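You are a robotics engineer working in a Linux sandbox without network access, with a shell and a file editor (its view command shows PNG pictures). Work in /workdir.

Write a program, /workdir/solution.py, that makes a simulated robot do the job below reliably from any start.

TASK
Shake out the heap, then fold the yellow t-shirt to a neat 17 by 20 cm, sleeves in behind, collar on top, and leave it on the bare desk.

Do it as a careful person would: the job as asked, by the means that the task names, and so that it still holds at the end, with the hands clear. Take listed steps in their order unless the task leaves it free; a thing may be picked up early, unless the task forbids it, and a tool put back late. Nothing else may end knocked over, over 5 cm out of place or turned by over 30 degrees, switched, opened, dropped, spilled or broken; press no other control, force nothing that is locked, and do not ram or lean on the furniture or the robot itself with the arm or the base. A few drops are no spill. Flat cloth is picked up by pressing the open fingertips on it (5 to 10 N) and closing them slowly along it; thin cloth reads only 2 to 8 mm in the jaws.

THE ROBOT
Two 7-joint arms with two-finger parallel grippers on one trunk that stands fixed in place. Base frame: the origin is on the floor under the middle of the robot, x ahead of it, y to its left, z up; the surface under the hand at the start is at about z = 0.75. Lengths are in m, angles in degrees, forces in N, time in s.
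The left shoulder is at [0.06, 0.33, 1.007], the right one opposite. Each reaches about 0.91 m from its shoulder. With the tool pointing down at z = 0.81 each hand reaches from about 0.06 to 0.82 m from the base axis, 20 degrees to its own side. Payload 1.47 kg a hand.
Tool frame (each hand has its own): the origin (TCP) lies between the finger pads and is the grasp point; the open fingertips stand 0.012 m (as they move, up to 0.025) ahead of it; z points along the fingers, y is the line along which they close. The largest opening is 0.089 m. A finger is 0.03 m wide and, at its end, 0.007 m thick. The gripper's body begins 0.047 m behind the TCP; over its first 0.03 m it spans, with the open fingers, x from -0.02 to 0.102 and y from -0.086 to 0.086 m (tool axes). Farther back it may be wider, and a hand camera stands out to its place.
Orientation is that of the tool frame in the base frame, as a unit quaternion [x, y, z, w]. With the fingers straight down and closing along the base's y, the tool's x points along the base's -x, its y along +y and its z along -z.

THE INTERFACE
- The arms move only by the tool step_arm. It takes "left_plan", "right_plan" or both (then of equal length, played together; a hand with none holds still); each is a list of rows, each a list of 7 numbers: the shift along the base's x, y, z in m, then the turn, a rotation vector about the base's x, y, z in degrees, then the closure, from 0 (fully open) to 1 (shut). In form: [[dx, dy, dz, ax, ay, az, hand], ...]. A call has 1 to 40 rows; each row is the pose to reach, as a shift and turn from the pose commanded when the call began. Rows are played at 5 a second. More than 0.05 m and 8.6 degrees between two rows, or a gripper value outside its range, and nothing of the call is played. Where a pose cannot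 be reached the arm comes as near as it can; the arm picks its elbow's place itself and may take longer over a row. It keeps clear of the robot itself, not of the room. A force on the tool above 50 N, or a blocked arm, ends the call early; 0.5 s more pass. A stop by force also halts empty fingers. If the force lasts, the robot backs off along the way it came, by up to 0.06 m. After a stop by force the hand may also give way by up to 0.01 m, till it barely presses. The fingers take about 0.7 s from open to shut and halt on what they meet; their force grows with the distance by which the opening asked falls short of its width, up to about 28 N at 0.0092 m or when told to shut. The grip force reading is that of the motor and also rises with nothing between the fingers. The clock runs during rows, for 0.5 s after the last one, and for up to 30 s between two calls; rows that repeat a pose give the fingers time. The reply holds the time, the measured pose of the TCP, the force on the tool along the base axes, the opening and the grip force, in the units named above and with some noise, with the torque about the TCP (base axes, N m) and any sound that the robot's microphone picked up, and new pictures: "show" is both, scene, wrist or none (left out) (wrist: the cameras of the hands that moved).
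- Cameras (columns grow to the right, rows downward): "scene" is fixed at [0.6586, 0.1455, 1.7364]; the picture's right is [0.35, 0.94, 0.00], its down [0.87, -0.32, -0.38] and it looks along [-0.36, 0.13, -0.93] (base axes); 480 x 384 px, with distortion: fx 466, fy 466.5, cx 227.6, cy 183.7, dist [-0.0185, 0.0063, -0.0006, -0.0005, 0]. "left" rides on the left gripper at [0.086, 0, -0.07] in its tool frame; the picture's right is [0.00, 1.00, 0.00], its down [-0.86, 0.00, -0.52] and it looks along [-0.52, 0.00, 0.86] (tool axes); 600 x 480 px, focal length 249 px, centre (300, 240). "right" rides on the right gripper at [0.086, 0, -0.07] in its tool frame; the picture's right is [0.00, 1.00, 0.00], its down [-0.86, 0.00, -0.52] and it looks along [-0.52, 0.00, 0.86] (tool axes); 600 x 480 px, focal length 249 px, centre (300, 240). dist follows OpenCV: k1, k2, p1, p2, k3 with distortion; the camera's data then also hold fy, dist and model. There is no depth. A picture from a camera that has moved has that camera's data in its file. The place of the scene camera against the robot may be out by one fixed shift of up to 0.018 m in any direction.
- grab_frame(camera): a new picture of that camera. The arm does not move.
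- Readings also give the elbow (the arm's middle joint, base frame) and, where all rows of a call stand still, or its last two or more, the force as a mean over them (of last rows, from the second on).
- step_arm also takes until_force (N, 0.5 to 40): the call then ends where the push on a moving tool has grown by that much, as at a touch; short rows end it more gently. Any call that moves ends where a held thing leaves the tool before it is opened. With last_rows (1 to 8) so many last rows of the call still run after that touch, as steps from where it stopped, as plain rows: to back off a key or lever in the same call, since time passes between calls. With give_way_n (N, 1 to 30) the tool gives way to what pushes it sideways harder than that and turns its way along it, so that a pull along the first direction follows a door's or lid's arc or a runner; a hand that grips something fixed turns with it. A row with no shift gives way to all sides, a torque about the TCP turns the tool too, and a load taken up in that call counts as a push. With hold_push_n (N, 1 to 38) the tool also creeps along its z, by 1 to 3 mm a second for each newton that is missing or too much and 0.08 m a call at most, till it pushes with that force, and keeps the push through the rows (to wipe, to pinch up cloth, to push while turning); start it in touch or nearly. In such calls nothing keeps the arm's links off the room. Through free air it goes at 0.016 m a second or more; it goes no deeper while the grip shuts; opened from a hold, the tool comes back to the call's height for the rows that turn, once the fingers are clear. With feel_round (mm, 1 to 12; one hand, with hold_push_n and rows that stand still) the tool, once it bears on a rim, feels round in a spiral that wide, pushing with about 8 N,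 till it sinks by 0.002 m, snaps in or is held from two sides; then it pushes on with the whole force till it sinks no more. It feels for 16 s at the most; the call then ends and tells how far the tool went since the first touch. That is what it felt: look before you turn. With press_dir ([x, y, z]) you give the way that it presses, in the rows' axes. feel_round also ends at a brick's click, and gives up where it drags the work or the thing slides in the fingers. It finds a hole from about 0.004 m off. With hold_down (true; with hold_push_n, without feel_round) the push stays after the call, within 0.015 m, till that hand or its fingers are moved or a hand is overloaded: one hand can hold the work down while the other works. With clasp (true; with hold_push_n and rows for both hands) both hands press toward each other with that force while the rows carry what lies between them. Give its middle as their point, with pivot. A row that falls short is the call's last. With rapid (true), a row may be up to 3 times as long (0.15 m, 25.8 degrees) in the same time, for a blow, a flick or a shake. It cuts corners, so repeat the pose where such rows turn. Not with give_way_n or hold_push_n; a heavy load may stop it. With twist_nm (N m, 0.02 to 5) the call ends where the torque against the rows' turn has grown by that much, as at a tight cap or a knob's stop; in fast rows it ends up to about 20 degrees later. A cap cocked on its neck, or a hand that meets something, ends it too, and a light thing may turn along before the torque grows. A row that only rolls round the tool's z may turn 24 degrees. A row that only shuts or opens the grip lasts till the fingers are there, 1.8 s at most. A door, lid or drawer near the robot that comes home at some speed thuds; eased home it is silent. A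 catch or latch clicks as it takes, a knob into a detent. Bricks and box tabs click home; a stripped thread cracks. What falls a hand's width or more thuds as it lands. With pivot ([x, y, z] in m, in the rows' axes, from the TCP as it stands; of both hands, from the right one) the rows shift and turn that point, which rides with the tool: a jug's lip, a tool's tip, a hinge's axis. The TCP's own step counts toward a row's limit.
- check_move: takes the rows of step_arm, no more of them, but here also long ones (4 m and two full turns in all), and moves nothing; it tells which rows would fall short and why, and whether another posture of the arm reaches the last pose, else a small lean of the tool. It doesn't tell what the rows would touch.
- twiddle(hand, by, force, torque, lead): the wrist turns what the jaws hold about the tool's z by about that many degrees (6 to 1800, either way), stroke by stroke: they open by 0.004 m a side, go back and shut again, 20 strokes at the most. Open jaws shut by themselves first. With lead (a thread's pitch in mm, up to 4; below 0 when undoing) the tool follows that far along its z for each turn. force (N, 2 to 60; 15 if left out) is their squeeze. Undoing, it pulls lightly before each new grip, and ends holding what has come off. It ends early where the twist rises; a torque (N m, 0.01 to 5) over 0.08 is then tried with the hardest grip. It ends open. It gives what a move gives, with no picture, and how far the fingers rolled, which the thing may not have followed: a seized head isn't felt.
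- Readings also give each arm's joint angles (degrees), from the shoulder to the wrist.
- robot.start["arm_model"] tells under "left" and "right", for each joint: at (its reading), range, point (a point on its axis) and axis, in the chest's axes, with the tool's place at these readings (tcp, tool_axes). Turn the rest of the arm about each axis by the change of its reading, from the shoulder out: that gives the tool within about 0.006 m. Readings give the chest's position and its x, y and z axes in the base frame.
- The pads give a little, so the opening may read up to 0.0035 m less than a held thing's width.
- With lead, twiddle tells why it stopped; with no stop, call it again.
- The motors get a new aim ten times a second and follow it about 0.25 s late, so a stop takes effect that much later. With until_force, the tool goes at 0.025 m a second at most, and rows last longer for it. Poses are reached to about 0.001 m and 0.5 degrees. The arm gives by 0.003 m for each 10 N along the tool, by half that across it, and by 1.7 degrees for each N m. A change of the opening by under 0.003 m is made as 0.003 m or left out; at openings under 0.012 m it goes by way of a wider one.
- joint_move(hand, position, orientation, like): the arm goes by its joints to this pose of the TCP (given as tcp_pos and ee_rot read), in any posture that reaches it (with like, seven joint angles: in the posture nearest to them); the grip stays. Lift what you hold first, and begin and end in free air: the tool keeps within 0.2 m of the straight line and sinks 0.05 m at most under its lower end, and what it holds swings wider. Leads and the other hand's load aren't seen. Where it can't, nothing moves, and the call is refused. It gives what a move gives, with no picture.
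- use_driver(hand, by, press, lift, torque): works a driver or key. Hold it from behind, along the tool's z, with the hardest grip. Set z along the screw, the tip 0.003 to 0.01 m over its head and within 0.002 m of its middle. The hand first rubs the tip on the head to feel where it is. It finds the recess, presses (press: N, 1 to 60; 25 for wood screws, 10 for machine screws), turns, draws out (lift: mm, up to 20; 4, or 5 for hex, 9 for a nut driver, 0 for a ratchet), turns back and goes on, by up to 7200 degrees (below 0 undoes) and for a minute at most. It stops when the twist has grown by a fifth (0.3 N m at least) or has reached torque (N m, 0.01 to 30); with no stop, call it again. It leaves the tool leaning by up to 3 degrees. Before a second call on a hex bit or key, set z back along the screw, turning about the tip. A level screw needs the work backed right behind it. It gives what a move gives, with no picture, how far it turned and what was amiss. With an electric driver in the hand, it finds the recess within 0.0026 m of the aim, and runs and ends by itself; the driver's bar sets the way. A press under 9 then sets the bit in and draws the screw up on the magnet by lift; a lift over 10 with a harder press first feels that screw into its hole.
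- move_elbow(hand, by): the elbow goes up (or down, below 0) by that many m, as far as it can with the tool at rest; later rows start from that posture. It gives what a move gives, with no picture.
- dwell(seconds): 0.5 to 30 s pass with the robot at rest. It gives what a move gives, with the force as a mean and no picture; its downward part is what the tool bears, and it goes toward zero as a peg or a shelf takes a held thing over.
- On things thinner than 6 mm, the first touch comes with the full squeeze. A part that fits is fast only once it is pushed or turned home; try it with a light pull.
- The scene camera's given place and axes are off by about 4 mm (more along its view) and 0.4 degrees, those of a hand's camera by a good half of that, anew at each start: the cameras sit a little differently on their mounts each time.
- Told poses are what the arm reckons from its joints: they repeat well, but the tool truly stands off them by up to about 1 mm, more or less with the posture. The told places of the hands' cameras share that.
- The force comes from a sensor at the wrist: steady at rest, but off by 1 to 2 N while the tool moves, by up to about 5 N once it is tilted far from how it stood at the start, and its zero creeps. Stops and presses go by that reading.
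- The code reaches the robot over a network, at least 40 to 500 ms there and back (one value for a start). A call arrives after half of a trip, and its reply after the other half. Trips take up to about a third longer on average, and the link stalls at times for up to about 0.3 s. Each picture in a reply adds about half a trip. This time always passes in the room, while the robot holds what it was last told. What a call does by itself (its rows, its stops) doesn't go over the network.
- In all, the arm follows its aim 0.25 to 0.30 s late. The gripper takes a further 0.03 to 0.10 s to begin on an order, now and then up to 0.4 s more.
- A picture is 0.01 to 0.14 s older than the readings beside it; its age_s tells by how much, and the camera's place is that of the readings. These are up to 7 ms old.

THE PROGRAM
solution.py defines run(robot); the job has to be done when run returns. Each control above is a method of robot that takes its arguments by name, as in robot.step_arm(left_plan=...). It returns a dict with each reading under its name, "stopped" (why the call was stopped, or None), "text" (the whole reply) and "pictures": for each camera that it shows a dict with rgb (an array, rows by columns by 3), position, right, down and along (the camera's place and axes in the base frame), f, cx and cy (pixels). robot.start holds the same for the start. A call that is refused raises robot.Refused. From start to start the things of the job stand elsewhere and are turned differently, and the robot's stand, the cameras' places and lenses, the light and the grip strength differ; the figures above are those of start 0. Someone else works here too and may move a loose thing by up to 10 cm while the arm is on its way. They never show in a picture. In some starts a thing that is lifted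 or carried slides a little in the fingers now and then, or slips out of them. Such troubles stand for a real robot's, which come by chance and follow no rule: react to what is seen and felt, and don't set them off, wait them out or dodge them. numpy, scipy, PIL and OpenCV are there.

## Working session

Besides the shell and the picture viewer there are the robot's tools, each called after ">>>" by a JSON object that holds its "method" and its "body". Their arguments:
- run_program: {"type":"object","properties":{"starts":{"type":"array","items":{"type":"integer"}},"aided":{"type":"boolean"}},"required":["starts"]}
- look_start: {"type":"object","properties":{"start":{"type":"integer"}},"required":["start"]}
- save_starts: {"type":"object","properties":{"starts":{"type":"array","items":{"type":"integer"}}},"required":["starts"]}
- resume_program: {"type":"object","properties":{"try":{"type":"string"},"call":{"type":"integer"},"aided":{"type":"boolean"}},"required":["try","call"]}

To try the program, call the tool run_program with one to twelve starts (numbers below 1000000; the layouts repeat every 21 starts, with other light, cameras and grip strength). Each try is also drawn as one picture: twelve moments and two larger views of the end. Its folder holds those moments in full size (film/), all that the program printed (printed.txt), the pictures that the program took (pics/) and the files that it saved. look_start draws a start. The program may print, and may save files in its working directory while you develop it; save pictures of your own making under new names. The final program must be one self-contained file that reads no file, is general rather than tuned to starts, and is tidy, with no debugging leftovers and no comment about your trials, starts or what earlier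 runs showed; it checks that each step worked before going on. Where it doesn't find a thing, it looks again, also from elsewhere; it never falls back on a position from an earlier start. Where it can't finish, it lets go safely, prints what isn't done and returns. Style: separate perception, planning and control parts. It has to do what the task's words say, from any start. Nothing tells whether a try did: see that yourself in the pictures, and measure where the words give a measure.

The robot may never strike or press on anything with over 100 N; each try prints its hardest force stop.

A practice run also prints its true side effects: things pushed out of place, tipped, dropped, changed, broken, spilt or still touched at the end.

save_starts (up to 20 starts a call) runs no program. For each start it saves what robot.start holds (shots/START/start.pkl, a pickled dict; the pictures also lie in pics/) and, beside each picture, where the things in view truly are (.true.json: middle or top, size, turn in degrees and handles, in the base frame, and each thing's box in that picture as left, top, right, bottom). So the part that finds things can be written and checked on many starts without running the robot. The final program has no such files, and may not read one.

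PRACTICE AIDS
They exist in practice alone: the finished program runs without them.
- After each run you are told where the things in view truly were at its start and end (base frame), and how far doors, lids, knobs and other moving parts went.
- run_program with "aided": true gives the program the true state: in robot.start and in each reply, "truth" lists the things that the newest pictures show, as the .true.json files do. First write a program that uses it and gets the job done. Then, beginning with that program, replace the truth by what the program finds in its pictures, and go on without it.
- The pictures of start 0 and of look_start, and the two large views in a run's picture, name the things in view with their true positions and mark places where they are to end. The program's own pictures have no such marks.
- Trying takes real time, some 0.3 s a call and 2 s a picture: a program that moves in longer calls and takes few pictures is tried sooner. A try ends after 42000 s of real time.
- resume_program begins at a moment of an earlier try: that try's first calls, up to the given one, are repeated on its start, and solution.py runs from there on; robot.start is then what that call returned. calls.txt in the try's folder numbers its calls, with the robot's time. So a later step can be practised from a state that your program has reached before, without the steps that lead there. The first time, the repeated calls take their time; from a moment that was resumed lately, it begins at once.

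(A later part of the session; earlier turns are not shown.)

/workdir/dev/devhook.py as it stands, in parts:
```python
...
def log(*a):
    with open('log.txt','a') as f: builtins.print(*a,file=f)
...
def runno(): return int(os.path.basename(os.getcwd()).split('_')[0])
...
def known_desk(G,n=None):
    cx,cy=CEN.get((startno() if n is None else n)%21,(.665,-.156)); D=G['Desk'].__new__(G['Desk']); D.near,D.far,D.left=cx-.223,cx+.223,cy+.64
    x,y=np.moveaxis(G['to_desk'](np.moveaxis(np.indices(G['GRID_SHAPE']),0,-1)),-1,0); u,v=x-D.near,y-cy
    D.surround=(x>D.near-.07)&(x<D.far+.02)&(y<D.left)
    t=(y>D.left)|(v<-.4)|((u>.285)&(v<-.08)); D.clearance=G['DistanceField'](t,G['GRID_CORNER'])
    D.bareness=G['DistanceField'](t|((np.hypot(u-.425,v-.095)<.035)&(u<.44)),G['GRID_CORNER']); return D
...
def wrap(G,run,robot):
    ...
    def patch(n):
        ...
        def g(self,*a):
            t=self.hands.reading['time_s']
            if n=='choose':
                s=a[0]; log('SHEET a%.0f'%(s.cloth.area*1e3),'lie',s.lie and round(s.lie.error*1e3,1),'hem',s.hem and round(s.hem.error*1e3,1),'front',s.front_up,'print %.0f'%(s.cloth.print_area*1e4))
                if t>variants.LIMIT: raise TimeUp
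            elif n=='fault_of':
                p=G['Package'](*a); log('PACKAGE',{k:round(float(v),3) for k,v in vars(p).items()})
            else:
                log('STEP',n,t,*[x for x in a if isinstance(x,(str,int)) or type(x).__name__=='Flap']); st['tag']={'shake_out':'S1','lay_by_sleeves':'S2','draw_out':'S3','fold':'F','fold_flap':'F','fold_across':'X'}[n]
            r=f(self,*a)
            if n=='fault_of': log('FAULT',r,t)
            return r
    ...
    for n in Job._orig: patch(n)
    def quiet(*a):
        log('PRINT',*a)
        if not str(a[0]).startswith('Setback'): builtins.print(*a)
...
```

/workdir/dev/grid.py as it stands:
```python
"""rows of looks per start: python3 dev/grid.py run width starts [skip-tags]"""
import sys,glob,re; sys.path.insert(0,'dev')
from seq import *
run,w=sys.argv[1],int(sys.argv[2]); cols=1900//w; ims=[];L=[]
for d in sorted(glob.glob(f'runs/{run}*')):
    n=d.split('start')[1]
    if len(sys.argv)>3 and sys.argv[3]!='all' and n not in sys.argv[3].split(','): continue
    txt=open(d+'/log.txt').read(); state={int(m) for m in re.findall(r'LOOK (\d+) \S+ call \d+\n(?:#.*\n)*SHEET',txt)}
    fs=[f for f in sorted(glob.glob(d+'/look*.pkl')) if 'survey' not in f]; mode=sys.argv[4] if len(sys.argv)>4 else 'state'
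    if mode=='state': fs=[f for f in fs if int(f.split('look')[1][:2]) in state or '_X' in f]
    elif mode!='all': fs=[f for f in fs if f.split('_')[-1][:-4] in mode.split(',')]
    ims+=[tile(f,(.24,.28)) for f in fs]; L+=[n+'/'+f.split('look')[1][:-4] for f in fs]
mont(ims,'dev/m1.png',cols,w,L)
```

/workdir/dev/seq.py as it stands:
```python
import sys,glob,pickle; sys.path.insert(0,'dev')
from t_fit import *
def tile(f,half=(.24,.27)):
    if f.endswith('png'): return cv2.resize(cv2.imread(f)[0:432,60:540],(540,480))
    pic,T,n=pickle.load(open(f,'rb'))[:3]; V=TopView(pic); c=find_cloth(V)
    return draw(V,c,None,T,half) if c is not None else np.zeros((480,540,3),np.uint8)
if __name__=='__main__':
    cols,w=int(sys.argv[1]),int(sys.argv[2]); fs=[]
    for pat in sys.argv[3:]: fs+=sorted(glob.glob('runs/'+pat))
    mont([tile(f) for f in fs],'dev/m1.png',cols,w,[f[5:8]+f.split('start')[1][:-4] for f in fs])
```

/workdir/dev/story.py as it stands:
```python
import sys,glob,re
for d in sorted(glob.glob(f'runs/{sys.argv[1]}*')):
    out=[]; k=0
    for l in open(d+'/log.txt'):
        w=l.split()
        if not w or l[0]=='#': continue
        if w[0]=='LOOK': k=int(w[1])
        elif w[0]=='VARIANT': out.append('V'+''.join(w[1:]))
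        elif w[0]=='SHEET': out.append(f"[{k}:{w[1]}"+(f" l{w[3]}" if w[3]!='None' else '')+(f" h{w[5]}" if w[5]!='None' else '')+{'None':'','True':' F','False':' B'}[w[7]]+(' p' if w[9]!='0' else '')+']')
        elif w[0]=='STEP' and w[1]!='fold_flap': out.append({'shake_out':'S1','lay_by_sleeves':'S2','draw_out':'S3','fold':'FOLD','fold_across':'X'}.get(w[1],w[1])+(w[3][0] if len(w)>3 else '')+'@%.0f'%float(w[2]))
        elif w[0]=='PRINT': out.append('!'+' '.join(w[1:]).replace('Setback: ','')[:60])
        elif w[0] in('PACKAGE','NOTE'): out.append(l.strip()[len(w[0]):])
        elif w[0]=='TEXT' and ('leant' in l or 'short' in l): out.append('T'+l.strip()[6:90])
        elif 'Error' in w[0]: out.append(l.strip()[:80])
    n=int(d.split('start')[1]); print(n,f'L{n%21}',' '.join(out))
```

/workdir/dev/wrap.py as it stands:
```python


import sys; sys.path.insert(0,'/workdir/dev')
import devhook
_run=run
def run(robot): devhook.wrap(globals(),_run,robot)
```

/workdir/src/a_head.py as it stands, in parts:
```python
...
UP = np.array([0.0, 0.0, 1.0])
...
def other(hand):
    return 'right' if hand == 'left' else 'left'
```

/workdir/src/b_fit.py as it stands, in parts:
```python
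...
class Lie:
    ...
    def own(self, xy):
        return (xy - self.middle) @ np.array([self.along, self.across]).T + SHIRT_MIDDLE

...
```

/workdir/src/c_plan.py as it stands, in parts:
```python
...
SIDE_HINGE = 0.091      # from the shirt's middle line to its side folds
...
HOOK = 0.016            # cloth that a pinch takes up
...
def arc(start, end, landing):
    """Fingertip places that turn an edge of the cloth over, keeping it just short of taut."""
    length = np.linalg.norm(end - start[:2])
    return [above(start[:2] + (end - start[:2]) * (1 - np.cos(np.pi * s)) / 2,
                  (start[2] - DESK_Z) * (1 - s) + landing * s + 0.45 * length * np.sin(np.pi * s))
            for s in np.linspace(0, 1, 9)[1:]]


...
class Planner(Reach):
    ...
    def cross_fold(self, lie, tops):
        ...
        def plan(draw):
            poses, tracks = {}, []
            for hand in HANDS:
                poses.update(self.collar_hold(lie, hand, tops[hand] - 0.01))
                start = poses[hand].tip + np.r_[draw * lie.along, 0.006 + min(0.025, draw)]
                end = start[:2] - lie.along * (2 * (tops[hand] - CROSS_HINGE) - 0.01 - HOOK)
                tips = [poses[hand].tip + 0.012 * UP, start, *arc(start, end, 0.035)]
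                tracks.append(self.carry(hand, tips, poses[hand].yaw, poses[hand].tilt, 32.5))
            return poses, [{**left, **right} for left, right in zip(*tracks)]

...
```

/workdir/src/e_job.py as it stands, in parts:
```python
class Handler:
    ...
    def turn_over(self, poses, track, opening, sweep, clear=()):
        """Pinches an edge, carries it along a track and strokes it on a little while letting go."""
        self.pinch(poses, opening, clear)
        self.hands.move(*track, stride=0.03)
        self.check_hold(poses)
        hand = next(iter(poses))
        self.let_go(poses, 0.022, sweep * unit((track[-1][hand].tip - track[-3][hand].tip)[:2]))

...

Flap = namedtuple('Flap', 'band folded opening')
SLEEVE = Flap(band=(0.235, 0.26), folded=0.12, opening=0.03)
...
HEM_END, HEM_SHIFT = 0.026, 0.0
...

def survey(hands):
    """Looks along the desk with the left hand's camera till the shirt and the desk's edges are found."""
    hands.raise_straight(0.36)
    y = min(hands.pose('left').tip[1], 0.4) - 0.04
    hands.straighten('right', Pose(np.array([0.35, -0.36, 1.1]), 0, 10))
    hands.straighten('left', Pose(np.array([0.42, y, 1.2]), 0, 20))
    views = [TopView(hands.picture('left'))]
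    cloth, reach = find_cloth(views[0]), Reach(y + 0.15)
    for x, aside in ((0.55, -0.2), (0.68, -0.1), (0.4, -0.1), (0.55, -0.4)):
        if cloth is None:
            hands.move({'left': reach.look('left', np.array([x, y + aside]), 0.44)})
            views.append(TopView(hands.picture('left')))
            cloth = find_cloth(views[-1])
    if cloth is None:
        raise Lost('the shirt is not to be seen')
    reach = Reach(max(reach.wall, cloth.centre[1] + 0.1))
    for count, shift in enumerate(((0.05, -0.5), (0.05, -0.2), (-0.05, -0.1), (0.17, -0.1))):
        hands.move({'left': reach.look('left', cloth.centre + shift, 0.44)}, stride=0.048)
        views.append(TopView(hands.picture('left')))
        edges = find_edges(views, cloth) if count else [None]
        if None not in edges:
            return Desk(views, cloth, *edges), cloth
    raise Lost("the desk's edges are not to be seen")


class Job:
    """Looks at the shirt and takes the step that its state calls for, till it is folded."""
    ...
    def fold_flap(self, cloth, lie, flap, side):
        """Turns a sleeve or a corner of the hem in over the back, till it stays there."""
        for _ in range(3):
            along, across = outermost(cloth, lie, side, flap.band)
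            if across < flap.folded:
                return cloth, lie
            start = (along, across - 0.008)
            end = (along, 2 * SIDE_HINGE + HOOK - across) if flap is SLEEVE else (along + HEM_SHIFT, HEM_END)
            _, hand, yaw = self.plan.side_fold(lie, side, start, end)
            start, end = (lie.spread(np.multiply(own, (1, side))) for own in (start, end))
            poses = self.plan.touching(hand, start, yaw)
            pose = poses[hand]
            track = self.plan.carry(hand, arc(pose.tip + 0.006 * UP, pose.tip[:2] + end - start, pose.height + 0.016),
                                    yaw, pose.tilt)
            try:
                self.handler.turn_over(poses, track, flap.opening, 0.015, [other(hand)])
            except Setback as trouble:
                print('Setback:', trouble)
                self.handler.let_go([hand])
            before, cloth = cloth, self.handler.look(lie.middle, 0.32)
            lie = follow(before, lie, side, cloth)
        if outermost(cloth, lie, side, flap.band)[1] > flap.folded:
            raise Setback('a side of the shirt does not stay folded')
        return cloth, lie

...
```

View /workdir/dev/m1.png

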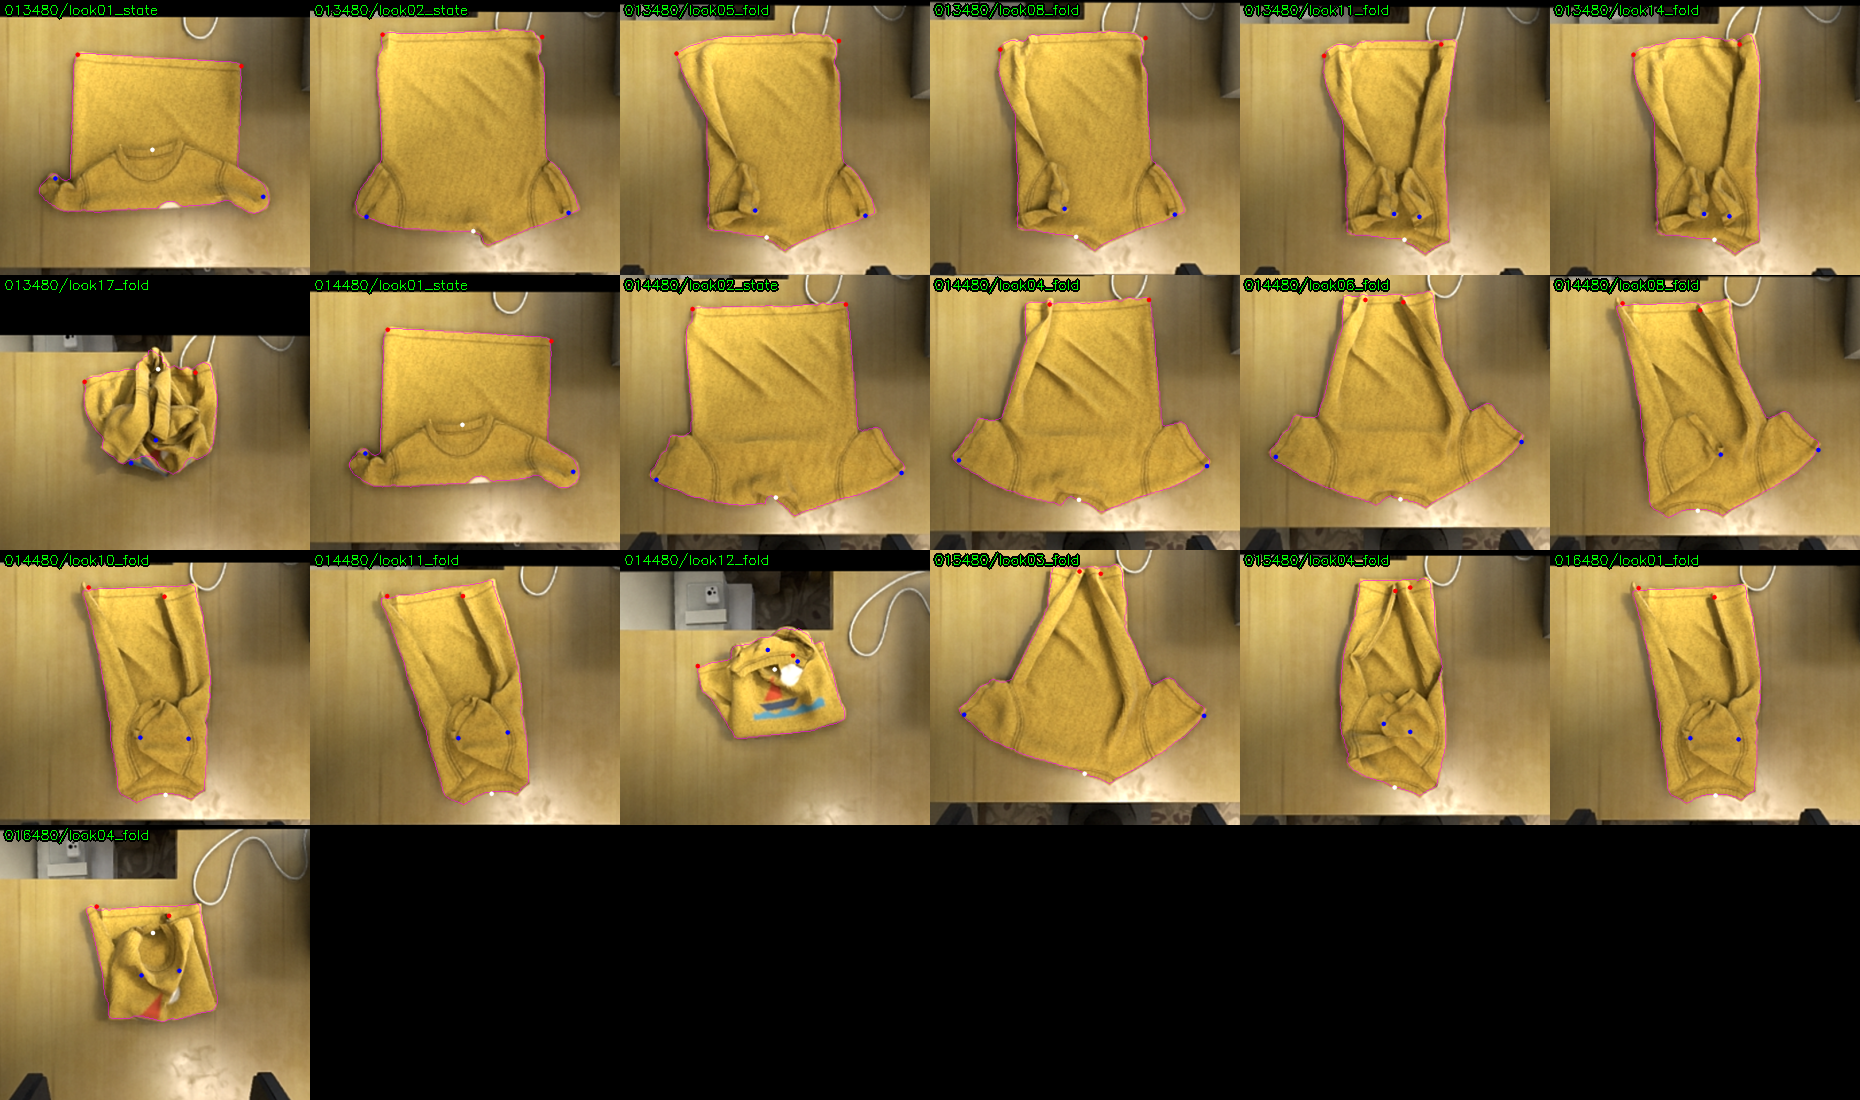

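```bash
cd /workdir; cat dev/build.sh; tail -32 dev/exp16.py; grep -n "LOOK\|STEP" runs/018_start536/log.txt | tail -22; grep -A14 "LOOK 17" runs/018_start536/log.txt | cut -c1-330; cat dev/t_fake.py dev/t_plan.py; python3 dev/t_plan.py
```

```text
cd /workdir; cat src/a_head.py src/b_see.py src/b_fit.py src/c_plan.py src/d_ctl.py "$@" > solution.py
        p=H.pose(hand); q=p._replace(tip=np.r_[to,p.tip[2]],yaw=p.yaw+turn)
        H.move({hand:q},stride=0.015,hold_push_n=3,press_dir=[0,0,-1])
        H.move({hand:H.pose(hand).shifted(0.08*UP)})
def package(c,along):
    (x,y),(a,b),ang=cv2.minAreaRect(c.outline.astype(np.float32)); d=direction(ang if a>b else ang+90); d=d*np.sign(d@along)
    lie=Lie([x,y,np.radians(heading(d))])
    for _ in range(2):
        own=lie.own(c.points); A=np.arange(own[:,0].min()+0.03,own[:,0].max()-0.05,0.02)
        M=np.array([(s.min(),s.max()) for a in A for s in [own[np.abs(own[:,0]-a)<0.005,1]]]); k,m=np.polyfit(A,M.mean(1),1)
        low=np.percentile(own[np.abs(own[:,1]-m)<0.06,0],0.5)
        lie=Lie([*lie.spread((low+0.19,m+k*(low+0.19))),lie.numbers[2]+np.arctan(k)])
    log('WIDTHS',(np.diff(M,axis=1).ravel()*1000).round()); return lie
def job(robot):
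    J=Job(robot); H=J.hands; D=J.desk=known_desk(globals()); V=runno()%2
    xy=np.array([0.56,0.09]); watch={'right':Pose(np.array([0.58,-0.22,DESK_Z+0.2]),80,55)}
    def look():
        J.travel({**watch,'left':look_pose(D,'left',xy,0.3)},grip=OPEN); return J.look(xy,park=False,height=0.3,tag='fold')
    c=look(); lie=package(c,(-1,0)); own=lie.own(c.outline); yaw=heading(-lie.along)
    top=lambda b:own[np.abs(own[:,1]-b)<0.01,0].max()
    if V==0:
        t=top(0); log('TOP',t)
        J.turn_over({'left':J.contact('left',lie.spread((t-0.01,0)),yaw-90)},-lie.along,{'left':t-0.01-(2*0.198-t+0.016)},0.035,0.03,0.025,'right')
    else:
        goals={}; lengths={}
        for h in HANDS:
            b=-SIDE[h]*0.07; t=top(b); log('TOP',t); goals[h]=J.contact(h,lie.spread((t-0.012,b)),yaw-90*SIDE[h],35); lengths[h]=t-0.012-(2*0.198-t+0.018)
        J.travel({h:p.shifted((0,SIDE[h]*0.04,0.12)) for h,p in goals.items()})
        J.turn_over(goals,-lie.along,lengths,0.04,0.03,0.025,'scene')
        J.travel({h:H.pose(h).shifted((0,SIDE[h]*0.06,0.1)) for h in HANDS})
    xy=lie.spread((0.1,0))
    c=look(); log('RECT',cv2.minAreaRect(c.outline.astype(np.float32)),c.area); J.snap('final')
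def run(robot): guard(job,robot)
62:LOOK 7 S1 call 50
83:LOOK 8 S1 call 70
85:STEP shake_out 151.2 left
96:LOOK 9 S1 call 80
117:LOOK 10 S1 call 100
119:STEP lay_by_sleeves 215.4
137:LOOK 11 S2 call 117
139:STEP draw_out 254.4
151:LOOK 12 S3 call 128
153:STEP fold 290.3
154:STEP fold_flap 290.3 Flap(band=(0.012, 0.03), folded=0.098, opening=0.03) -1
164:LOOK 13 F call 137
165:STEP fold_flap 310.1 Flap(band=(0.012, 0.03), folded=0.098, opening=0.03) 1
175:LOOK 14 F call 146
176:STEP fold_flap 326.5 Flap(band=(0.235, 0.26), folded=0.12, opening=0.03) -1
186:LOOK 15 F call 155
187:STEP fold_flap 344.1 Flap(band=(0.235, 0.26), folded=0.12, opening=0.03) 1
197:LOOK 16 F call 164
198:STEP fold_flap 362.3 Flap(band=(0.012, 0.03), folded=0.098, opening=0.03) -1
199:STEP fold_flap 362.3 Flap(band=(0.012, 0.03), folded=0.098, opening=0.03) 1
200:STEP fold_across 362.3
207:LOOK 17 X call 170
LOOK 17 X call 170
#171 [4365] t=378.0 fold_across/travel/move l:[0.3134, 0.5849, 0.9188] F[0.0, 1.0, -0.9] w0.0884 g0.0 q[-17, 7, -42, 120, 22, 87, -156] r:[0.3266, 0.3087, 0.9192] F[0.2, -0.7, 0.8] w0.0888 g0.1 q[48, 29, 20, 101, 17, 21, -42]
#172 [4366] t=379.7 pinch/travel/move l:[0.3139, 0.5147, 0.8041] F[0.0, 0.8, -1.1] w0.0403 g0.1 q[-14, 11, -37, 137, 30, 66, -161] r:[0.3266, 0.3788, 0.8047] F[0.3, -0.4, 0.8] w0.0399 g0.1 q[56, 52, 16, 82, 11, 16, -38]
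#173 [4375] t=381.8 turn_over/pinch/move l:[0.3143, 0.5156, 0.7809] F[-0.5, 1.1, 1.3] w0.0403 g0.1 q[-15, 15, -35, 137, 34, 64, -165]
#174 [4397] t=384.1 turn_over/pinch/move r:[0.3276, 0.3794, 0.7822] F[-0.1, -0.6, 2.8] w0.0399 g0.1 q[56, 55, 17, 81, 10, 14, -39]
#175 [4454] t=390.3 fold_across/turn_over/pinch l:[0.3149, 0.5142, 0.781] F[0.1, 2.5, 7.1] w0.0111 g1.9 q[-15, 15, -35, 138, 34, 64, -165] r:[0.3278, 0.3809, 0.7829] F[0.2, -2.4, 6.7] w0.0132 g0.1 q[56, 55, 17, 81, 10, 14, -39]
#176 [4466] t=391.5 fold_across/turn_over/pinch l:[0.3145, 0.5127, 0.7835] F[0.2, 0.8, -0.2] w0.0032 g6.8 q[-15, 14, -35, 138, 33, 64, -164] r:[0.326, 0.3808, 0.7831] F[0.5, -0.5, 2.1] w0.0017 g25.3 q[56, 55, 16, 81, 10, 14, -38]
#177 [4499] t=395.0 fold_across/turn_over/move l:[0.1547, 0.5122, 0.81] F[0.5, 0.7, -0.6] w0.0032 g6.1 q[-4, -14, -70, 153, -1, 66, -159] r:[0.1833, 0.3775, 0.8081] F[0.1, -0.4, 0.8] w0.0017 g24.9 q[71, 44, 10, 97, 11, 6, -24]
   TEXT ["right hand out of reach, approached as far as the arm can: row 7 (row 7: the arm would meet the robot's body; short by 0.017 m and 0.0 degrees)"]
PRINT Setback: a pose was out of reach
#178 [4552] t=400.4 run/put_down/move l:[0.4759, 0.492, 1.0738] F[0.6, 0.6, -0.1] w0.0027 g5.7 q[-31, -6, 9, 106, 1, 80, 7] r:[0.4683, 0.3653, 1.0669] F[-0.7, 0.3, 0.6] w0.0017 g25.4 q[66, 40, -10, 65, 10, 30, -5]
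#179 [4567] t=402.2 run/put_down/move l:[0.4776, 0.4915, 0.8751] F[0.6, 0.7, 0.9] w0.0027 g5.2 q[-30, 3, 8, 130, 0, 48, 9] r:[0.4698, 0.3696, 0.8717] F[-0.7, 0.2, 1.5] w0.0017 g24.8 q[64, 55, -7, 64, 10, 25, -5]
#180 [4577] t=403.6 run/run/put_down l:[0.4772, 0.4913, 0.8745] F[0.2, 0.6, 0.5] w0.0397 g0.0 q[-29, 3, 8, 130, 0, 48, 9] r:[0.4697, 0.3693, 0.8695] F[-0.5, 0.0, 0.9] w0.0397 g0.1 q[64, 56, -7, 64, 10, 26, -5]
#181 [4586] t=405.2 run/put_down/raise_straight l:[0.4769, 0.4907, 0.9737] F[0.2, 0.6, 0.4] w0.0397 g0.0 q[-29, -4, 8, 121, 1, 64, 8] r:[0.4696, 0.3691, 0.9704] F[-0.4, 0.3, 1.1] w0.0397 g0.1 q[64, 50, -7, 58, 8, 38, -3]
#182 [4589] t=409.5 run/travel/move l:[0.3455, 0.6003, 1.1043] F[0.6, 0.8, 0.1] w0.0888 g0.0 q[-36, -22, -9, 118, 3, 76, -46] r:[0.346, -0.3597, 1.1032] F[-0.6, 0.3, 0.5] w0.0888 g0.1 q[48, -57, -29, 132, -29, 91, 26]
import sys,os,time; sys.path.insert(0,'/workdir/dev')
from fake import *
from solution import OUTLINE,Lie,resample,heading
R=resample(OUTLINE,300); O={n:getattr(S.Handler,n) for n in ('view','look','turn_over','slide','lay','let_go')}
def script(F):
    st=dict(n=0,own=R.copy(),lie=None)
    def view(h,hand,xy,height,clear=(),*a):
        if not clear:
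            t=h.hands.pose(S.other(hand)).tip[:2]; d=np.array([0,S.SIDE[hand]*.38]); F.poly=np.array([t,t+d/2+(.07,0),t+d,t+d/2-(.07,0)])
        return O['view'](h,hand,xy,height,clear,*a)
    def let_go(h,hands,*a):
        O['let_go'](h,hands,*a); P=h.plan; st['n']+=1
        def creased(l): q=l.spread(R); b=l.beyond(q); cut=q-np.maximum(b,0)[:,None]*l.normal; return [cut,l.mirrored(q-np.minimum(b,0)[:,None]*l.normal)]
        if st['n']==1:
            e=P.sheet_end.spread((0,0)); F.poly=creased(Lie([e[0]+.05,e[1]-.01,np.radians(-55),np.pi,-e[0]+.02]))
        elif st['n']==2:
            l=Lie.with_hem_at(P.sleeves_end.spread((-.255,0)),heading(P.sleeves_end.along)); F.poly=creased(Lie([*l.numbers,l.numbers[2],l.spread((.27,0))@l.along]))
        elif st['n']==3: st['lie']=P.spot; F.poly=P.spot.spread(R)
    def turn_over(h,poses,track,*a):
        O['turn_over'](h,poses,track,*a); l=st['lie']; o=st['own']
        if len(poses)==2:
            c=np.mean([p.tip[:2] for p in track[-1].values()],0); F.poly=Lie.with_hem_at(c-.02*l.along,heading(l.along)).spread(np.clip(o,-1,(.2,1))); F.ink=c+.1*l.along+.02*np.array([(1,1),(1,-1),(-1,-1),(-1,1)]); return
        a,b=l.own(list(poses.values())[0].tip[:2]); m=(o[:,1]*b>0)&((o[:,0]>.17) if a>.15 else (o[:,0]<=.17)); o[m,1]=np.clip(o[m,1],-.087,.087); F.poly=l.spread(o)
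    def slide(h,xy,shift): O['slide'](h,xy,shift); st['lie']=Lie(st['lie'].numbers+(*shift,0)); F.poly=F.poly+shift
    for f in (view,let_go,turn_over,slide): setattr(S.Handler,f.__name__,f)
for i,n in enumerate(map(int,sys.argv[1:])):
    d=f'/tmp/f/000_start{n+21*i}'; os.makedirs(d,exist_ok=True); os.chdir(d); open('log.txt','w')
    F=Fake(n); script(F); t=time.time()
    S.run(F); print(n,'sim %.0f cpu %.0f'%(F.r['time_s'],time.time()-t),F.faults[:4]); os.system('grep -E "^(STEP|PRINT Set)" log.txt | cut -d" " -f2 | tr "\\n" " "; echo; grep -A30 Traceback log.txt | tail -8')
import sys,time; sys.path[:0]=['.','dev']
import solution as S; from solution import *; from devhook import known_desk,CEN
for n in (0,1,3,5,7,8,10,11,13,14,15,17,18):
    D=known_desk(vars(S),n); t=time.time(); P=Planner(D); t=time.time()-t; o=np.array([D.near,D.left-.64]); r=lambda x:np.round(x,3)
    sp=P.spot; e2=P.sleeves_end; hem=Lie.with_hem_at(e2.spread((-0.255,0)),heading(e2.along))
    m=[P.margin(*P.trail(h)) for h in HANDS]+[P.margin(*P.laying(P.sheet_end,.26,.44)),P.margin(*P.laying(e2,.29,.34)),P.margin(P.touching_both({h:hem.spread(HEM_HOLD*(1,-SIDE[h])) for h in HANDS})),P.margin(*P.tipping(hem,.27)),P.margin(*P.drawing_out(sp))]
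    F=[P.side_fold(sp,s,*e) for e in (((0.02, 0.138), (0.02, 0.025)), ((0.25, 0.215), (0.25, -0.02))) for s in (-1,1)]
    lack=max(0,0.024-D.inset(sp.spread((.36,0)))); pk=Lie([*(sp.middle-sp.along*lack),sp.numbers[2]]); po,tr=P.cross_fold(pk,{h:.36 for h in HANDS})
    print(n,'%.1fs'%t,'v',r([P.trail_middle[h][1]-o[1] for h in HANDS]+[P.sheet_end.middle[1]-o[1]]),'hem',r(sp.spread((0,0))-o),round(heading(-sp.along)),np.round(np.array(m)*1e3).astype(int),[f'{h[0]}{a*1e3:.0f}/{y:.0f}' for a,h,y in F],'draw',r(np.linalg.norm((tr[1]['left'].tip-po['left'].tip)[:2])),round(P.margin(po,*tr)*1e3),[float(tr[i][h].tilt) for i in (0,-1) for h in HANDS])
0 0.6s v [0.2  0.24 0.18] hem [0.39  0.296] 0 [17 14 15 18 11 16 15] ['l72/-0', 'l98/-0', 'l22/-0', 'l68/-0'] draw 0.07 14 [35.0, 35.0, 35.0, 55.0]
1 0.6s v [0.18 0.3  0.22] hem [0.392 0.298] 0 [20 18 18 18 22 23 22] ['l84/0', 'l41/0', 'l20/0', 'l69/0'] draw 0.02 14 [37.5, 35.0, 35.0, 35.0]
3 0.9s v [0.2  0.32 0.2 ] hem [0.37  0.259] 0 [15 16 16 20 11 20 15] ['l10/-7', 'r10/22', 'l38/-0', 'l36/-0'] draw 0.06 16 [35.0, 35.0, 35.0, 42.5]
5 0.6s v [0.16 0.28 0.16] hem [0.366 0.221] -6 [44 15 20 15 10 18  7] ['l97/-6', 'l52/-6', 'l58/-6', 'l24/-6'] draw 0.12 15 [35.0, 35.0, 35.0, 50.0]
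7 0.5s v [0.18 0.28 0.2 ] hem [0.375 0.199] 0 [15 16 18 16  9 16 10] ['l18/-0', 'l15/-0', 'l118/-0', 'l39/-0'] draw 0.1 15 [35.0, 35.0, 35.0, 45.0]
8 0.6s v [0.2  0.28 0.16] hem [0.383 0.277] 0 [38 15 16 15 -1 15 15] ['l120/-0', 'l112/-0', 'l22/-0', 'l14/-0'] draw 0.06 13 [35.0, 35.0, 35.0, 55.0]
10 1.1s v [0.18 0.3  0.16] hem [0.384 0.254] -7 [21 13 16 15  5 16 10] ['l10/-7', 'l10/-7', 'l33/-7', 'l51/-7'] draw 0.11 16 [35.0, 35.0, 35.0, 42.5]
11 0.7s v [0.2  0.24 0.14] hem [0.363 0.161] -2 [ 26  15  16  15  -3  15 -13] ['l67/-2', 'l-3/-1', 'l93/-2', 'l61/-2'] draw 0.14 14 [35.0, 35.0, 35.0, 55.0]
13 0.6s v [0.18 0.26 0.2 ] hem [0.361 0.203] -1 [19 15 23 21 11 15 10] ['l59/-1', 'l38/-1', 'l108/-1', 'l59/-1'] draw 0.1 16 [35.0, 35.0, 35.0, 42.5]
14 0.5s v [0.2  0.28 0.22] hem [0.384 0.294] 0 [17 15 18 18  9 18 16] ['l101/0', 'l82/0', 'l26/0', 'l69/0'] draw 0.02 16 [35.0, 35.0, 35.0, 35.0]
15 0.5s v [0.18 0.28 0.22] hem [0.388 0.291] 0 [16 15 15 16 12 21 20] ['l51/0', 'l24/0', 'l29/0', 'l64/0'] draw 0.02 17 [35.0, 35.0, 35.0, 45.0]
17 1.1s v [0.18 0.28 0.14] hem [0.37  0.255] 0 [18 16 14 18  4 17 18] ['l10/1', 'l10/-20', 'l65/0', 'l52/0'] draw 0.09 13 [35.0, 35.0, 35.0, 50.0]
18 0.7s v [0.2  0.3  0.22] hem [0.393 0.295] 0 [23 18 22 15 11 36 19] ['l40/0', 'l19/0', 'l23/0', 'l65/0'] draw 0.02 21 [35.0, 35.0, 35.0, 35.0]
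```

```bash
cd /workdir; python3 - <<'E'
import re
p='src/e_job.py'; s=open(p).read()
a=s.index("Flap = namedtuple"); b=s.index("def survey")
s=s[:a]+'''Flap = namedtuple('Flap', 'band folded landing')
SLEEVE = Flap(band=(0.235, 0.26), folded=0.12, landing=None)
HEM_CORNER = Flap(band=(0.035, 0.045), folded=0.098, landing=0.04)
FLAP_ORDER = (SLEEVE, HEM_CORNER)


'''+s[b:]
s=s.replace("end = (along, 2 * SIDE_HINGE + HOOK - across) if flap is SLEEVE else (along + HEM_SHIFT, HEM_END)","end = (along, flap.landing or 2 * SIDE_HINGE + HOOK - across)")
s=s.replace("self.handler.turn_over(poses, track, flap.opening, 0.015, [other(hand)])","self.handler.turn_over(poses, track, 0.03, 0.015, [other(hand)])")
open(p,'w').write(s)
p='src/c_plan.py'; s=open(p).read()
s=s.replace("""                tips = [poses[hand].tip + 0.012 * UP, start, *arc(start, end, 0.035)]
""","""                tips = [poses[hand].tip + 0.012 * UP, *arc(start, end, 0.035)[2 if draw > 0.04 else 0:]]
""")
open(p,'w').write(s)
p='dev/devhook.py'; s=open(p).read()
s=s.replace("    def quiet(*a):","""    if robot.start['time_s']>1:
        G.setdefault('_survey',G['survey']); G['survey']=lambda hands:(known_desk(G),type('C',(),dict(centre=None)))
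        if not hasattr(Job,'_init'): Job._init=Job.__init__
        def init(self,r):
            Job._init(self,r); self.place=self.plan.spot.middle; self.steps=[self.shake_out]; variants.resumed(G,self,runno())
        Job.__init__=init
    def quiet(*a):""")
s=s.replace("if t>variants.LIMIT: raise TimeUp","if t-robot.start['time_s']>variants.LIMIT: raise TimeUp")
s=s.replace("            elif n=='fault_of':\n","""            elif n=='fold_across':
                c,l=a; o=l.own(c.points); log('NOTE edges',*[ '/'.join('%.0f'%(1e3*x) for x in np.percentile(o[np.abs(o[:,0]-q)<.004,1],[0,100])) for q in np.arange(.02,.33,.05)]); log('STEP',n,t); st['tag']='X'
            elif n=='fault_of':
""")
open(p,'w').write(s)
E
cat > dev/variants.py <<'E'
LIMIT=100
def setup(G,n,run):
    G['MOST_FOLDINGS']=1; F=G['Flap']; S=G['SLEEVE']
    if run==19: G['FLAP_ORDER']=(S,F((.035,.045),.098,.04))
    if run==20: G['FLAP_ORDER']=(F((.085,.095),.11,.04),S)
    return run
def resumed(G,job,run): pass
E
sh dev/build.sh src/e_job.py dev/wrap.py; python3 dev/t_plan.py | cut -d"'" -f9 | tr '\n' ' '
```

```text
] draw 0.023 14 [35.0, 35.0, 35.0, 55.0] ] draw 0.009 14 [37.5, 35.0, 35.0, 35.0] ] draw 0.033 16 [35.0, 35.0, 35.0, 42.5] ] draw 0.027 15 [35.0, 35.0, 35.0, 50.0] ] draw 0.007 15 [35.0, 35.0, 35.0, 45.0] ] draw 0.033 13 [35.0, 35.0, 35.0, 55.0] ] draw 0.017 16 [35.0, 35.0, 35.0, 42.5] ] draw 0.047 14 [35.0, 35.0, 35.0, 55.0] ] draw 0.007 16 [35.0, 35.0, 35.0, 42.5] ] draw 0.009 16 [35.0, 35.0, 35.0, 35.0] ] draw 0.009 17 [35.0, 35.0, 35.0, 45.0] ] draw 0.003 13 [35.0, 35.0, 35.0, 50.0] ] draw 0.009 21 [35.0, 35.0, 35.0, 35.0] 
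```

>>> {"method": "resume_program", "body": {"try": "018_start536", "call": 128, "aided": true}}

```text
start 536: the program ran to its end; ended at 407 s after 53 calls; force stops 0; side effects: none; picture: runs/019_start536/film.png
truly, at the start (base frame, m): bare desk top [0.515, 0.294, 0.75], turned -90.0 degrees; yellow t-shirt middle [0.434, 0.712, 0.784], its own corners (two of the hem, then the upper outer ends) [[0.35, 0.654, 0.753], [0.439, 0.677, 0.751], [0.52, 0.663, 0.754], [0.374, 0.794, 0.751]], the middle of its top edge [0.513, 0.778, 0.761], 23% lying open; white box middle [0.713, 0.05, 0.825], turned -93.0 degrees; blue towel middle [0.437, -0.212, 0.771], its own corners [[0.443, -0.167, 0.753], [0.511, -0.279, 0.753], [0.442, -0.33, 0.758], [0.334, -0.127, 0.754]], 29% lying open
truly, at the end (base frame, m): bare desk top [0.515, 0.294, 0.75], turned -90.0 degrees; yellow t-shirt middle [0.481, 0.448, 0.758], its own corners (two of the hem, then the upper outer ends) [[0.66, 0.453, 0.757], [0.654, 0.421, 0.765], [0.412, 0.469, 0.779], [0.398, 0.408, 0.764]], the middle of its top edge [0.31, 0.452, 0.755], 52% lying open; blue towel middle [0.437, -0.212, 0.771], its own corners [[0.443, -0.167, 0.753], [0.511, -0.279, 0.753], [0.442, -0.33, 0.758], [0.334, -0.127, 0.754]], 29% lying open
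Not done: the shirt is not folded.
```

```bash
cd /workdir; python3 dev/story.py 019; python3 dev/grid.py 019 310 all all; grep -A12 "STEP fold_across" runs/019_start536/log.txt | cut -c1-300
```

```text
536 L11 V19 [1:a119 l4.8 h2.4 B] FOLD@293  edges -76/68 -77/81 -83/85 -99/93 -96/92 -90/90 -82/86 X@370 !a hand holds no cloth !Not done: the shirt is not folded.
STEP fold_across 369.7
#39 [2543] t=373.1 slide/travel/move l:[0.5697, 0.4455, 0.8103] F[0.1, 0.7, -0.3] w0.03 g0.1 q[-28, 23, 16, 116, -9, 43, 6]
#40 [2553] t=375.6 fold_across/slide/move l:[0.5702, 0.4472, 0.7774] F[0.2, 1.1, 1.2] w0.0304 g0.1 q[-29, 27, 17, 116, -12, 38, 8]
#41 [2564] t=376.8 fold_across/slide/move l:[0.5958, 0.4473, 0.7771] F[-1.0, 0.9, 3.3] w0.0304 g0.3 q[-27, 31, 16, 109, -12, 41, 8]
#42 [2572] t=378.2 fold_across/slide/move l:[0.5961, 0.4466, 0.8566] F[0.2, 0.5, 0.5] w0.03 g0.1 q[-28, 23, 18, 107, -9, 51, 6]
#43 [2574] t=380.6 view/travel/move l:[0.389, 0.4478, 1.0916] F[1.1, 0.8, -0.5] w0.0888 g0.0 q[-32, -41, 5, 137, 14, 66, -31] r:[0.3456, -0.3603, 1.1033] F[-0.4, 0.4, 0.3] w0.0888 g0.1 q[13, -47, -12, 134, -9, 82, 4]
#44 grab_frame left
LOOK 6 X call 44
#45 [2578] t=385.3 fold_across/travel/move l:[0.3175, 0.5876, 0.9196] F[0.5, 1.3, -0.9] w0.0888 g0.1 q[-12, 10, -47, 118, 23, 88, -158] r:[0.3224, 0.3115, 0.9192] F[0.3, -0.5, 0.9] w0.0888 g0.0 q[48, 29, 21, 101, 13, 20, -36]
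#46 [2582] t=387.0 pinch/travel/move l:[0.3154, 0.5168, 0.8038] F[0.3, 0.9, -0.8] w0.0399 g0.1 q[-9, 12, -41, 136, 31, 68, -163] r:[0.3246, 0.38, 0.8041] F[-0.1, -0.7, 0.8] w0.0397 g0.0 q[55, 53, 18, 82, 8, 15, -34]
#47 [2594] t=389.1 turn_over/pinch/move l:[0.316, 0.5178, 0.7818] F[-0.4, 1.1, 1.9] w0.0399 g0.0 q[-10, 17, -40, 136, 34, 66, -166]
#48 [2610] t=391.2 turn_over/pinch/move r:[0.3243, 0.3808, 0.7823] F[0.2, -0.4, 1.8] w0.0399 g0.4 q[55, 55, 18, 82, 7, 13, -35]
#49 [2662] t=397.4 fold_across/turn_over/pinch l:[0.3174, 0.5174, 0.782] F[0.4, 1.4, 7.5] w0.0132 g0.1 q[-11, 16, -39, 136, 35, 66, -167] r:[0.3247, 0.3848, 0.7822] F[0.5, -2.0, 7.2] w0.0132 g0.5 q[56, 56, 17, 81, 7, 13, -35]
```

View /workdir/dev/m1.png

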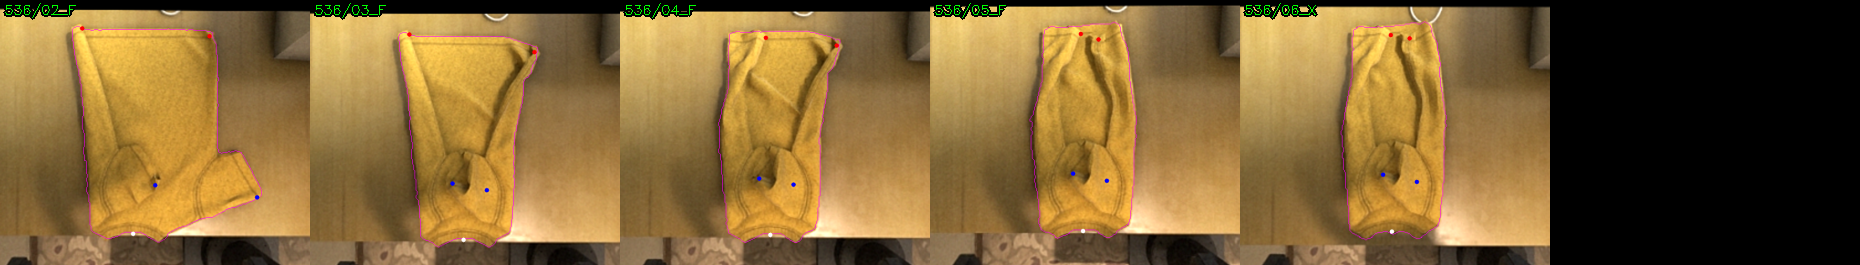

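```bash
cd /workdir; grep -A8 "^#49" runs/019_start536/log.txt | cut -c1-300; grep "^#" runs/019_start536/log.txt | sed -n 1,21p | cut -c1-170; tail -8 runs/019_start536/calls.txt | cut -c1-100; python3 dev/seq.py 2 700 '019*/look0[56]*.pkl'; grep -h "pinch l" runs/018_start525/log.txt | tail -2 | cut -c1-300
```

```text
#49 [2662] t=397.4 fold_across/turn_over/pinch l:[0.3174, 0.5174, 0.782] F[0.4, 1.4, 7.5] w0.0132 g0.1 q[-11, 16, -39, 136, 35, 66, -167] r:[0.3247, 0.3848, 0.7822] F[0.5, -2.0, 7.2] w0.0132 g0.5 q[56, 56, 17, 81, 7, 13, -35]
#50 [2681] t=399.2 fold_across/turn_over/pinch l:[0.3163, 0.5161, 0.7839] F[0.1, 0.7, -0.6] w0.0 g20.2 q[-10, 16, -40, 136, 34, 66, -166] r:[0.3243, 0.3838, 0.7823] F[0.2, -0.3, 2.7] w0.0053 g5.7 q[56, 56, 17, 81, 7, 13, -34]
PRINT Setback: a hand holds no cloth
#51 [2695] t=400.6 run/run/put_down l:[0.3163, 0.5161, 0.7839] F[-0.1, 0.9, -0.6] w0.0399 g0.1 q[-10, 16, -40, 136, 34, 66, -166] r:[0.3243, 0.3837, 0.7823] F[-0.2, -0.6, 1.2] w0.0399 g0.1 q[56, 56, 17, 81, 7, 13, -34]
#52 [2705] t=402.6 run/put_down/raise_straight l:[0.3164, 0.516, 0.9704] F[0.0, 0.8, -0.5] w0.0399 g0.0 q[-9, -11, -40, 127, 16, 88, -142] r:[0.3241, 0.384, 0.9694] F[0.1, -0.6, 1.3] w0.0399 g0.0 q[55, 39, 17, 77, 6, 33, -28]
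#53 [2708] t=406.8 run/travel/move l:[0.3459, 0.5996, 1.1028] F[0.6, 0.7, -0.1] w0.0888 g0.0 q[-32, -23, -13, 119, 2, 76, -44] r:[0.3457, -0.3602, 1.1038] F[-0.6, 0.5, 0.3] w0.0884 g0.0 q[23, -48, -18, 134, -15, 84, 11]
PRINT Not done: the shirt is not folded.
#1 [2122] t=292.8 view/travel/move l:[0.3455, 0.4625, 1.1726] F[0.8, 0.5, -0.8] w0.0884 g0.1 q[-35, -43, 1, 124, 12, 82, -34] r:[0.3467, -0.3598, 1.1037] F[-0.5, 0.3, 0.3
#2 grab_frame left
#3 [2127] t=297.0 pinch/travel/move l:[0.4101, 0.656, 0.8014] F[0.2, 0.8, 0.0] w0.0296 g0.1 q[-39, 16, -4, 126, 2, 37, -45] r:[0.3457, -0.3603, 1.104] F[-0.4, 0.4, 0.4] w
#4 [2134] t=299.1 turn_over/pinch/move l:[0.41, 0.6561, 0.7772] F[0.2, 0.5, 1.5] w0.0296 g0.4 q[-39, 20, -4, 126, 2, 34, -45]
#5 [2150] t=301.4 fold_flap/turn_over/pinch l:[0.411, 0.6555, 0.7769] F[-0.1, -1.1, 5.9] w0.0124 g1.1 q[-39, 20, -4, 126, 3, 34, -46]
#6 [2166] t=303.1 fold_flap/turn_over/pinch l:[0.4104, 0.6559, 0.7783] F[0.5, 0.5, 0.0] w0.0027 g6.6 q[-39, 19, -4, 127, 3, 34, -46]
#7 [2196] t=307.1 fold_flap/turn_over/move l:[0.4076, 0.4333, 0.7918] F[0.5, 0.4, -0.1] w0.0027 g6.1 q[-24, 0, 8, 151, 0, 30, -17]
#8 [2205] t=308.3 turn_over/let_go/move l:[0.4072, 0.4336, 0.792] F[-0.2, 0.2, -0.2] w0.0216 g0.0 q[-24, 0, 8, 151, 0, 30, -17]
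#9 [2216] t=309.9 turn_over/let_go/move l:[0.4072, 0.4193, 0.8625] F[0.0, 0.6, 0.2] w0.0216 g0.1 q[-22, -12, 8, 149, 2, 43, -16]
#10 [2218] t=311.9 view/travel/move l:[0.3664, 0.4492, 1.0926] F[0.6, 0.7, -0.3] w0.0888 g0.0 q[-24, -44, -2, 139, 7, 68, -28] r:[0.3457, -0.3599, 1.1038] F[-0.3, 0.5, 0.
#11 grab_frame left
#12 [2222] t=315.3 pinch/travel/move l:[0.4058, 0.2497, 0.8004] F[-0.1, 0.8, 0.3] w0.0296 g0.1 q[-19, -4, 33, 152, 4, 30, 9] r:[0.3458, -0.3604, 1.1039] F[-0.5, 0.4, 0.3]
#13 [2230] t=317.5 turn_over/pinch/move l:[0.4067, 0.2499, 0.7771] F[-0.2, 0.7, 1.2] w0.0296 g0.7 q[-20, 2, 32, 152, -3, 26, 15]
#14 [2246] t=319.3 fold_flap/turn_over/pinch l:[0.4082, 0.2508, 0.7769] F[-1.3, 1.9, 8.7] w0.012 g0.9 q[-20, 2, 32, 152, -3, 25, 15]
#15 [2257] t=320.5 fold_flap/turn_over/pinch l:[0.4062, 0.2499, 0.7795] F[0.2, 0.6, 0.0] w0.0023 g9.8 q[-20, 1, 33, 153, -2, 26, 14]
#16 [2290] t=324.5 fold_flap/turn_over/move l:[0.4085, 0.4595, 0.7915] F[0.2, 0.9, 0.2] w0.0023 g9.9 q[-31, 2, 10, 149, -1, 30, -20]
#17 [2300] t=325.7 turn_over/let_go/move l:[0.4083, 0.4592, 0.7916] F[0.1, 0.7, 0.1] w0.0212 g0.0 q[-31, 2, 10, 149, -1, 30, -20]
#18 [2309] t=327.3 turn_over/let_go/move l:[0.4078, 0.4739, 0.8615] F[-0.2, 0.6, 0.2] w0.0216 g0.1 q[-31, -8, 9, 145, 2, 44, -24]
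#19 [2312] t=329.3 view/travel/move l:[0.3666, 0.4497, 1.0932] F[1.0, 0.8, -0.8] w0.0888 g0.0 q[-30, -45, 2, 139, 12, 68, -32] r:[0.3457, -0.3603, 1.1036] F[-0.7, 0.2, 0.
#20 grab_frame left
#21 [2315] t=332.8 pinch/travel/move l:[0.623, 0.5558, 0.8012] F[0.2, 0.4, 0.4] w0.0296 g0.1 q[-28, 37, 7, 93, -6, 50, -18] r:[0.3458, -0.3603, 1.1036] F[-0.7, 0.1, 0.4] 
174 387.0 s step_arm
175 389.1 s step_arm
176 391.2 s step_arm
177 397.4 s step_arm
178 399.2 s step_arm
179 400.6 s step_arm
180 402.6 s step_arm
181 406.8 s step_arm
#160 [4110] t=318.9 fold_across/turn_over/pinch l:[0.364, 0.4102, 0.7848] F[0.6, 0.6, 7.4] w0.0135 g1.9 q[-2, 7, -30, 146, 42, 55, -154] r:[0.3368, 0.2764, 0.7822] F[1.2, -0.5, 7.2] w0.0132 g2.4 q[48, 41, 20, 105, 39, 6, -69]
#161 [4134] t=320.5 fold_across/turn_over/pinch l:[0.3629, 0.409, 0.7871] F[-0.1, 0.7, 1.5] w0.0024 g27.7 q[-2, 6, -30, 146, 41, 56, -153] r:[0.3342, 0.2763, 0.7833] F[0.7, 0.1, 1.2] w0.0049 g5.8 q[47, 41, 21, 106, 39, 6, -69]
```

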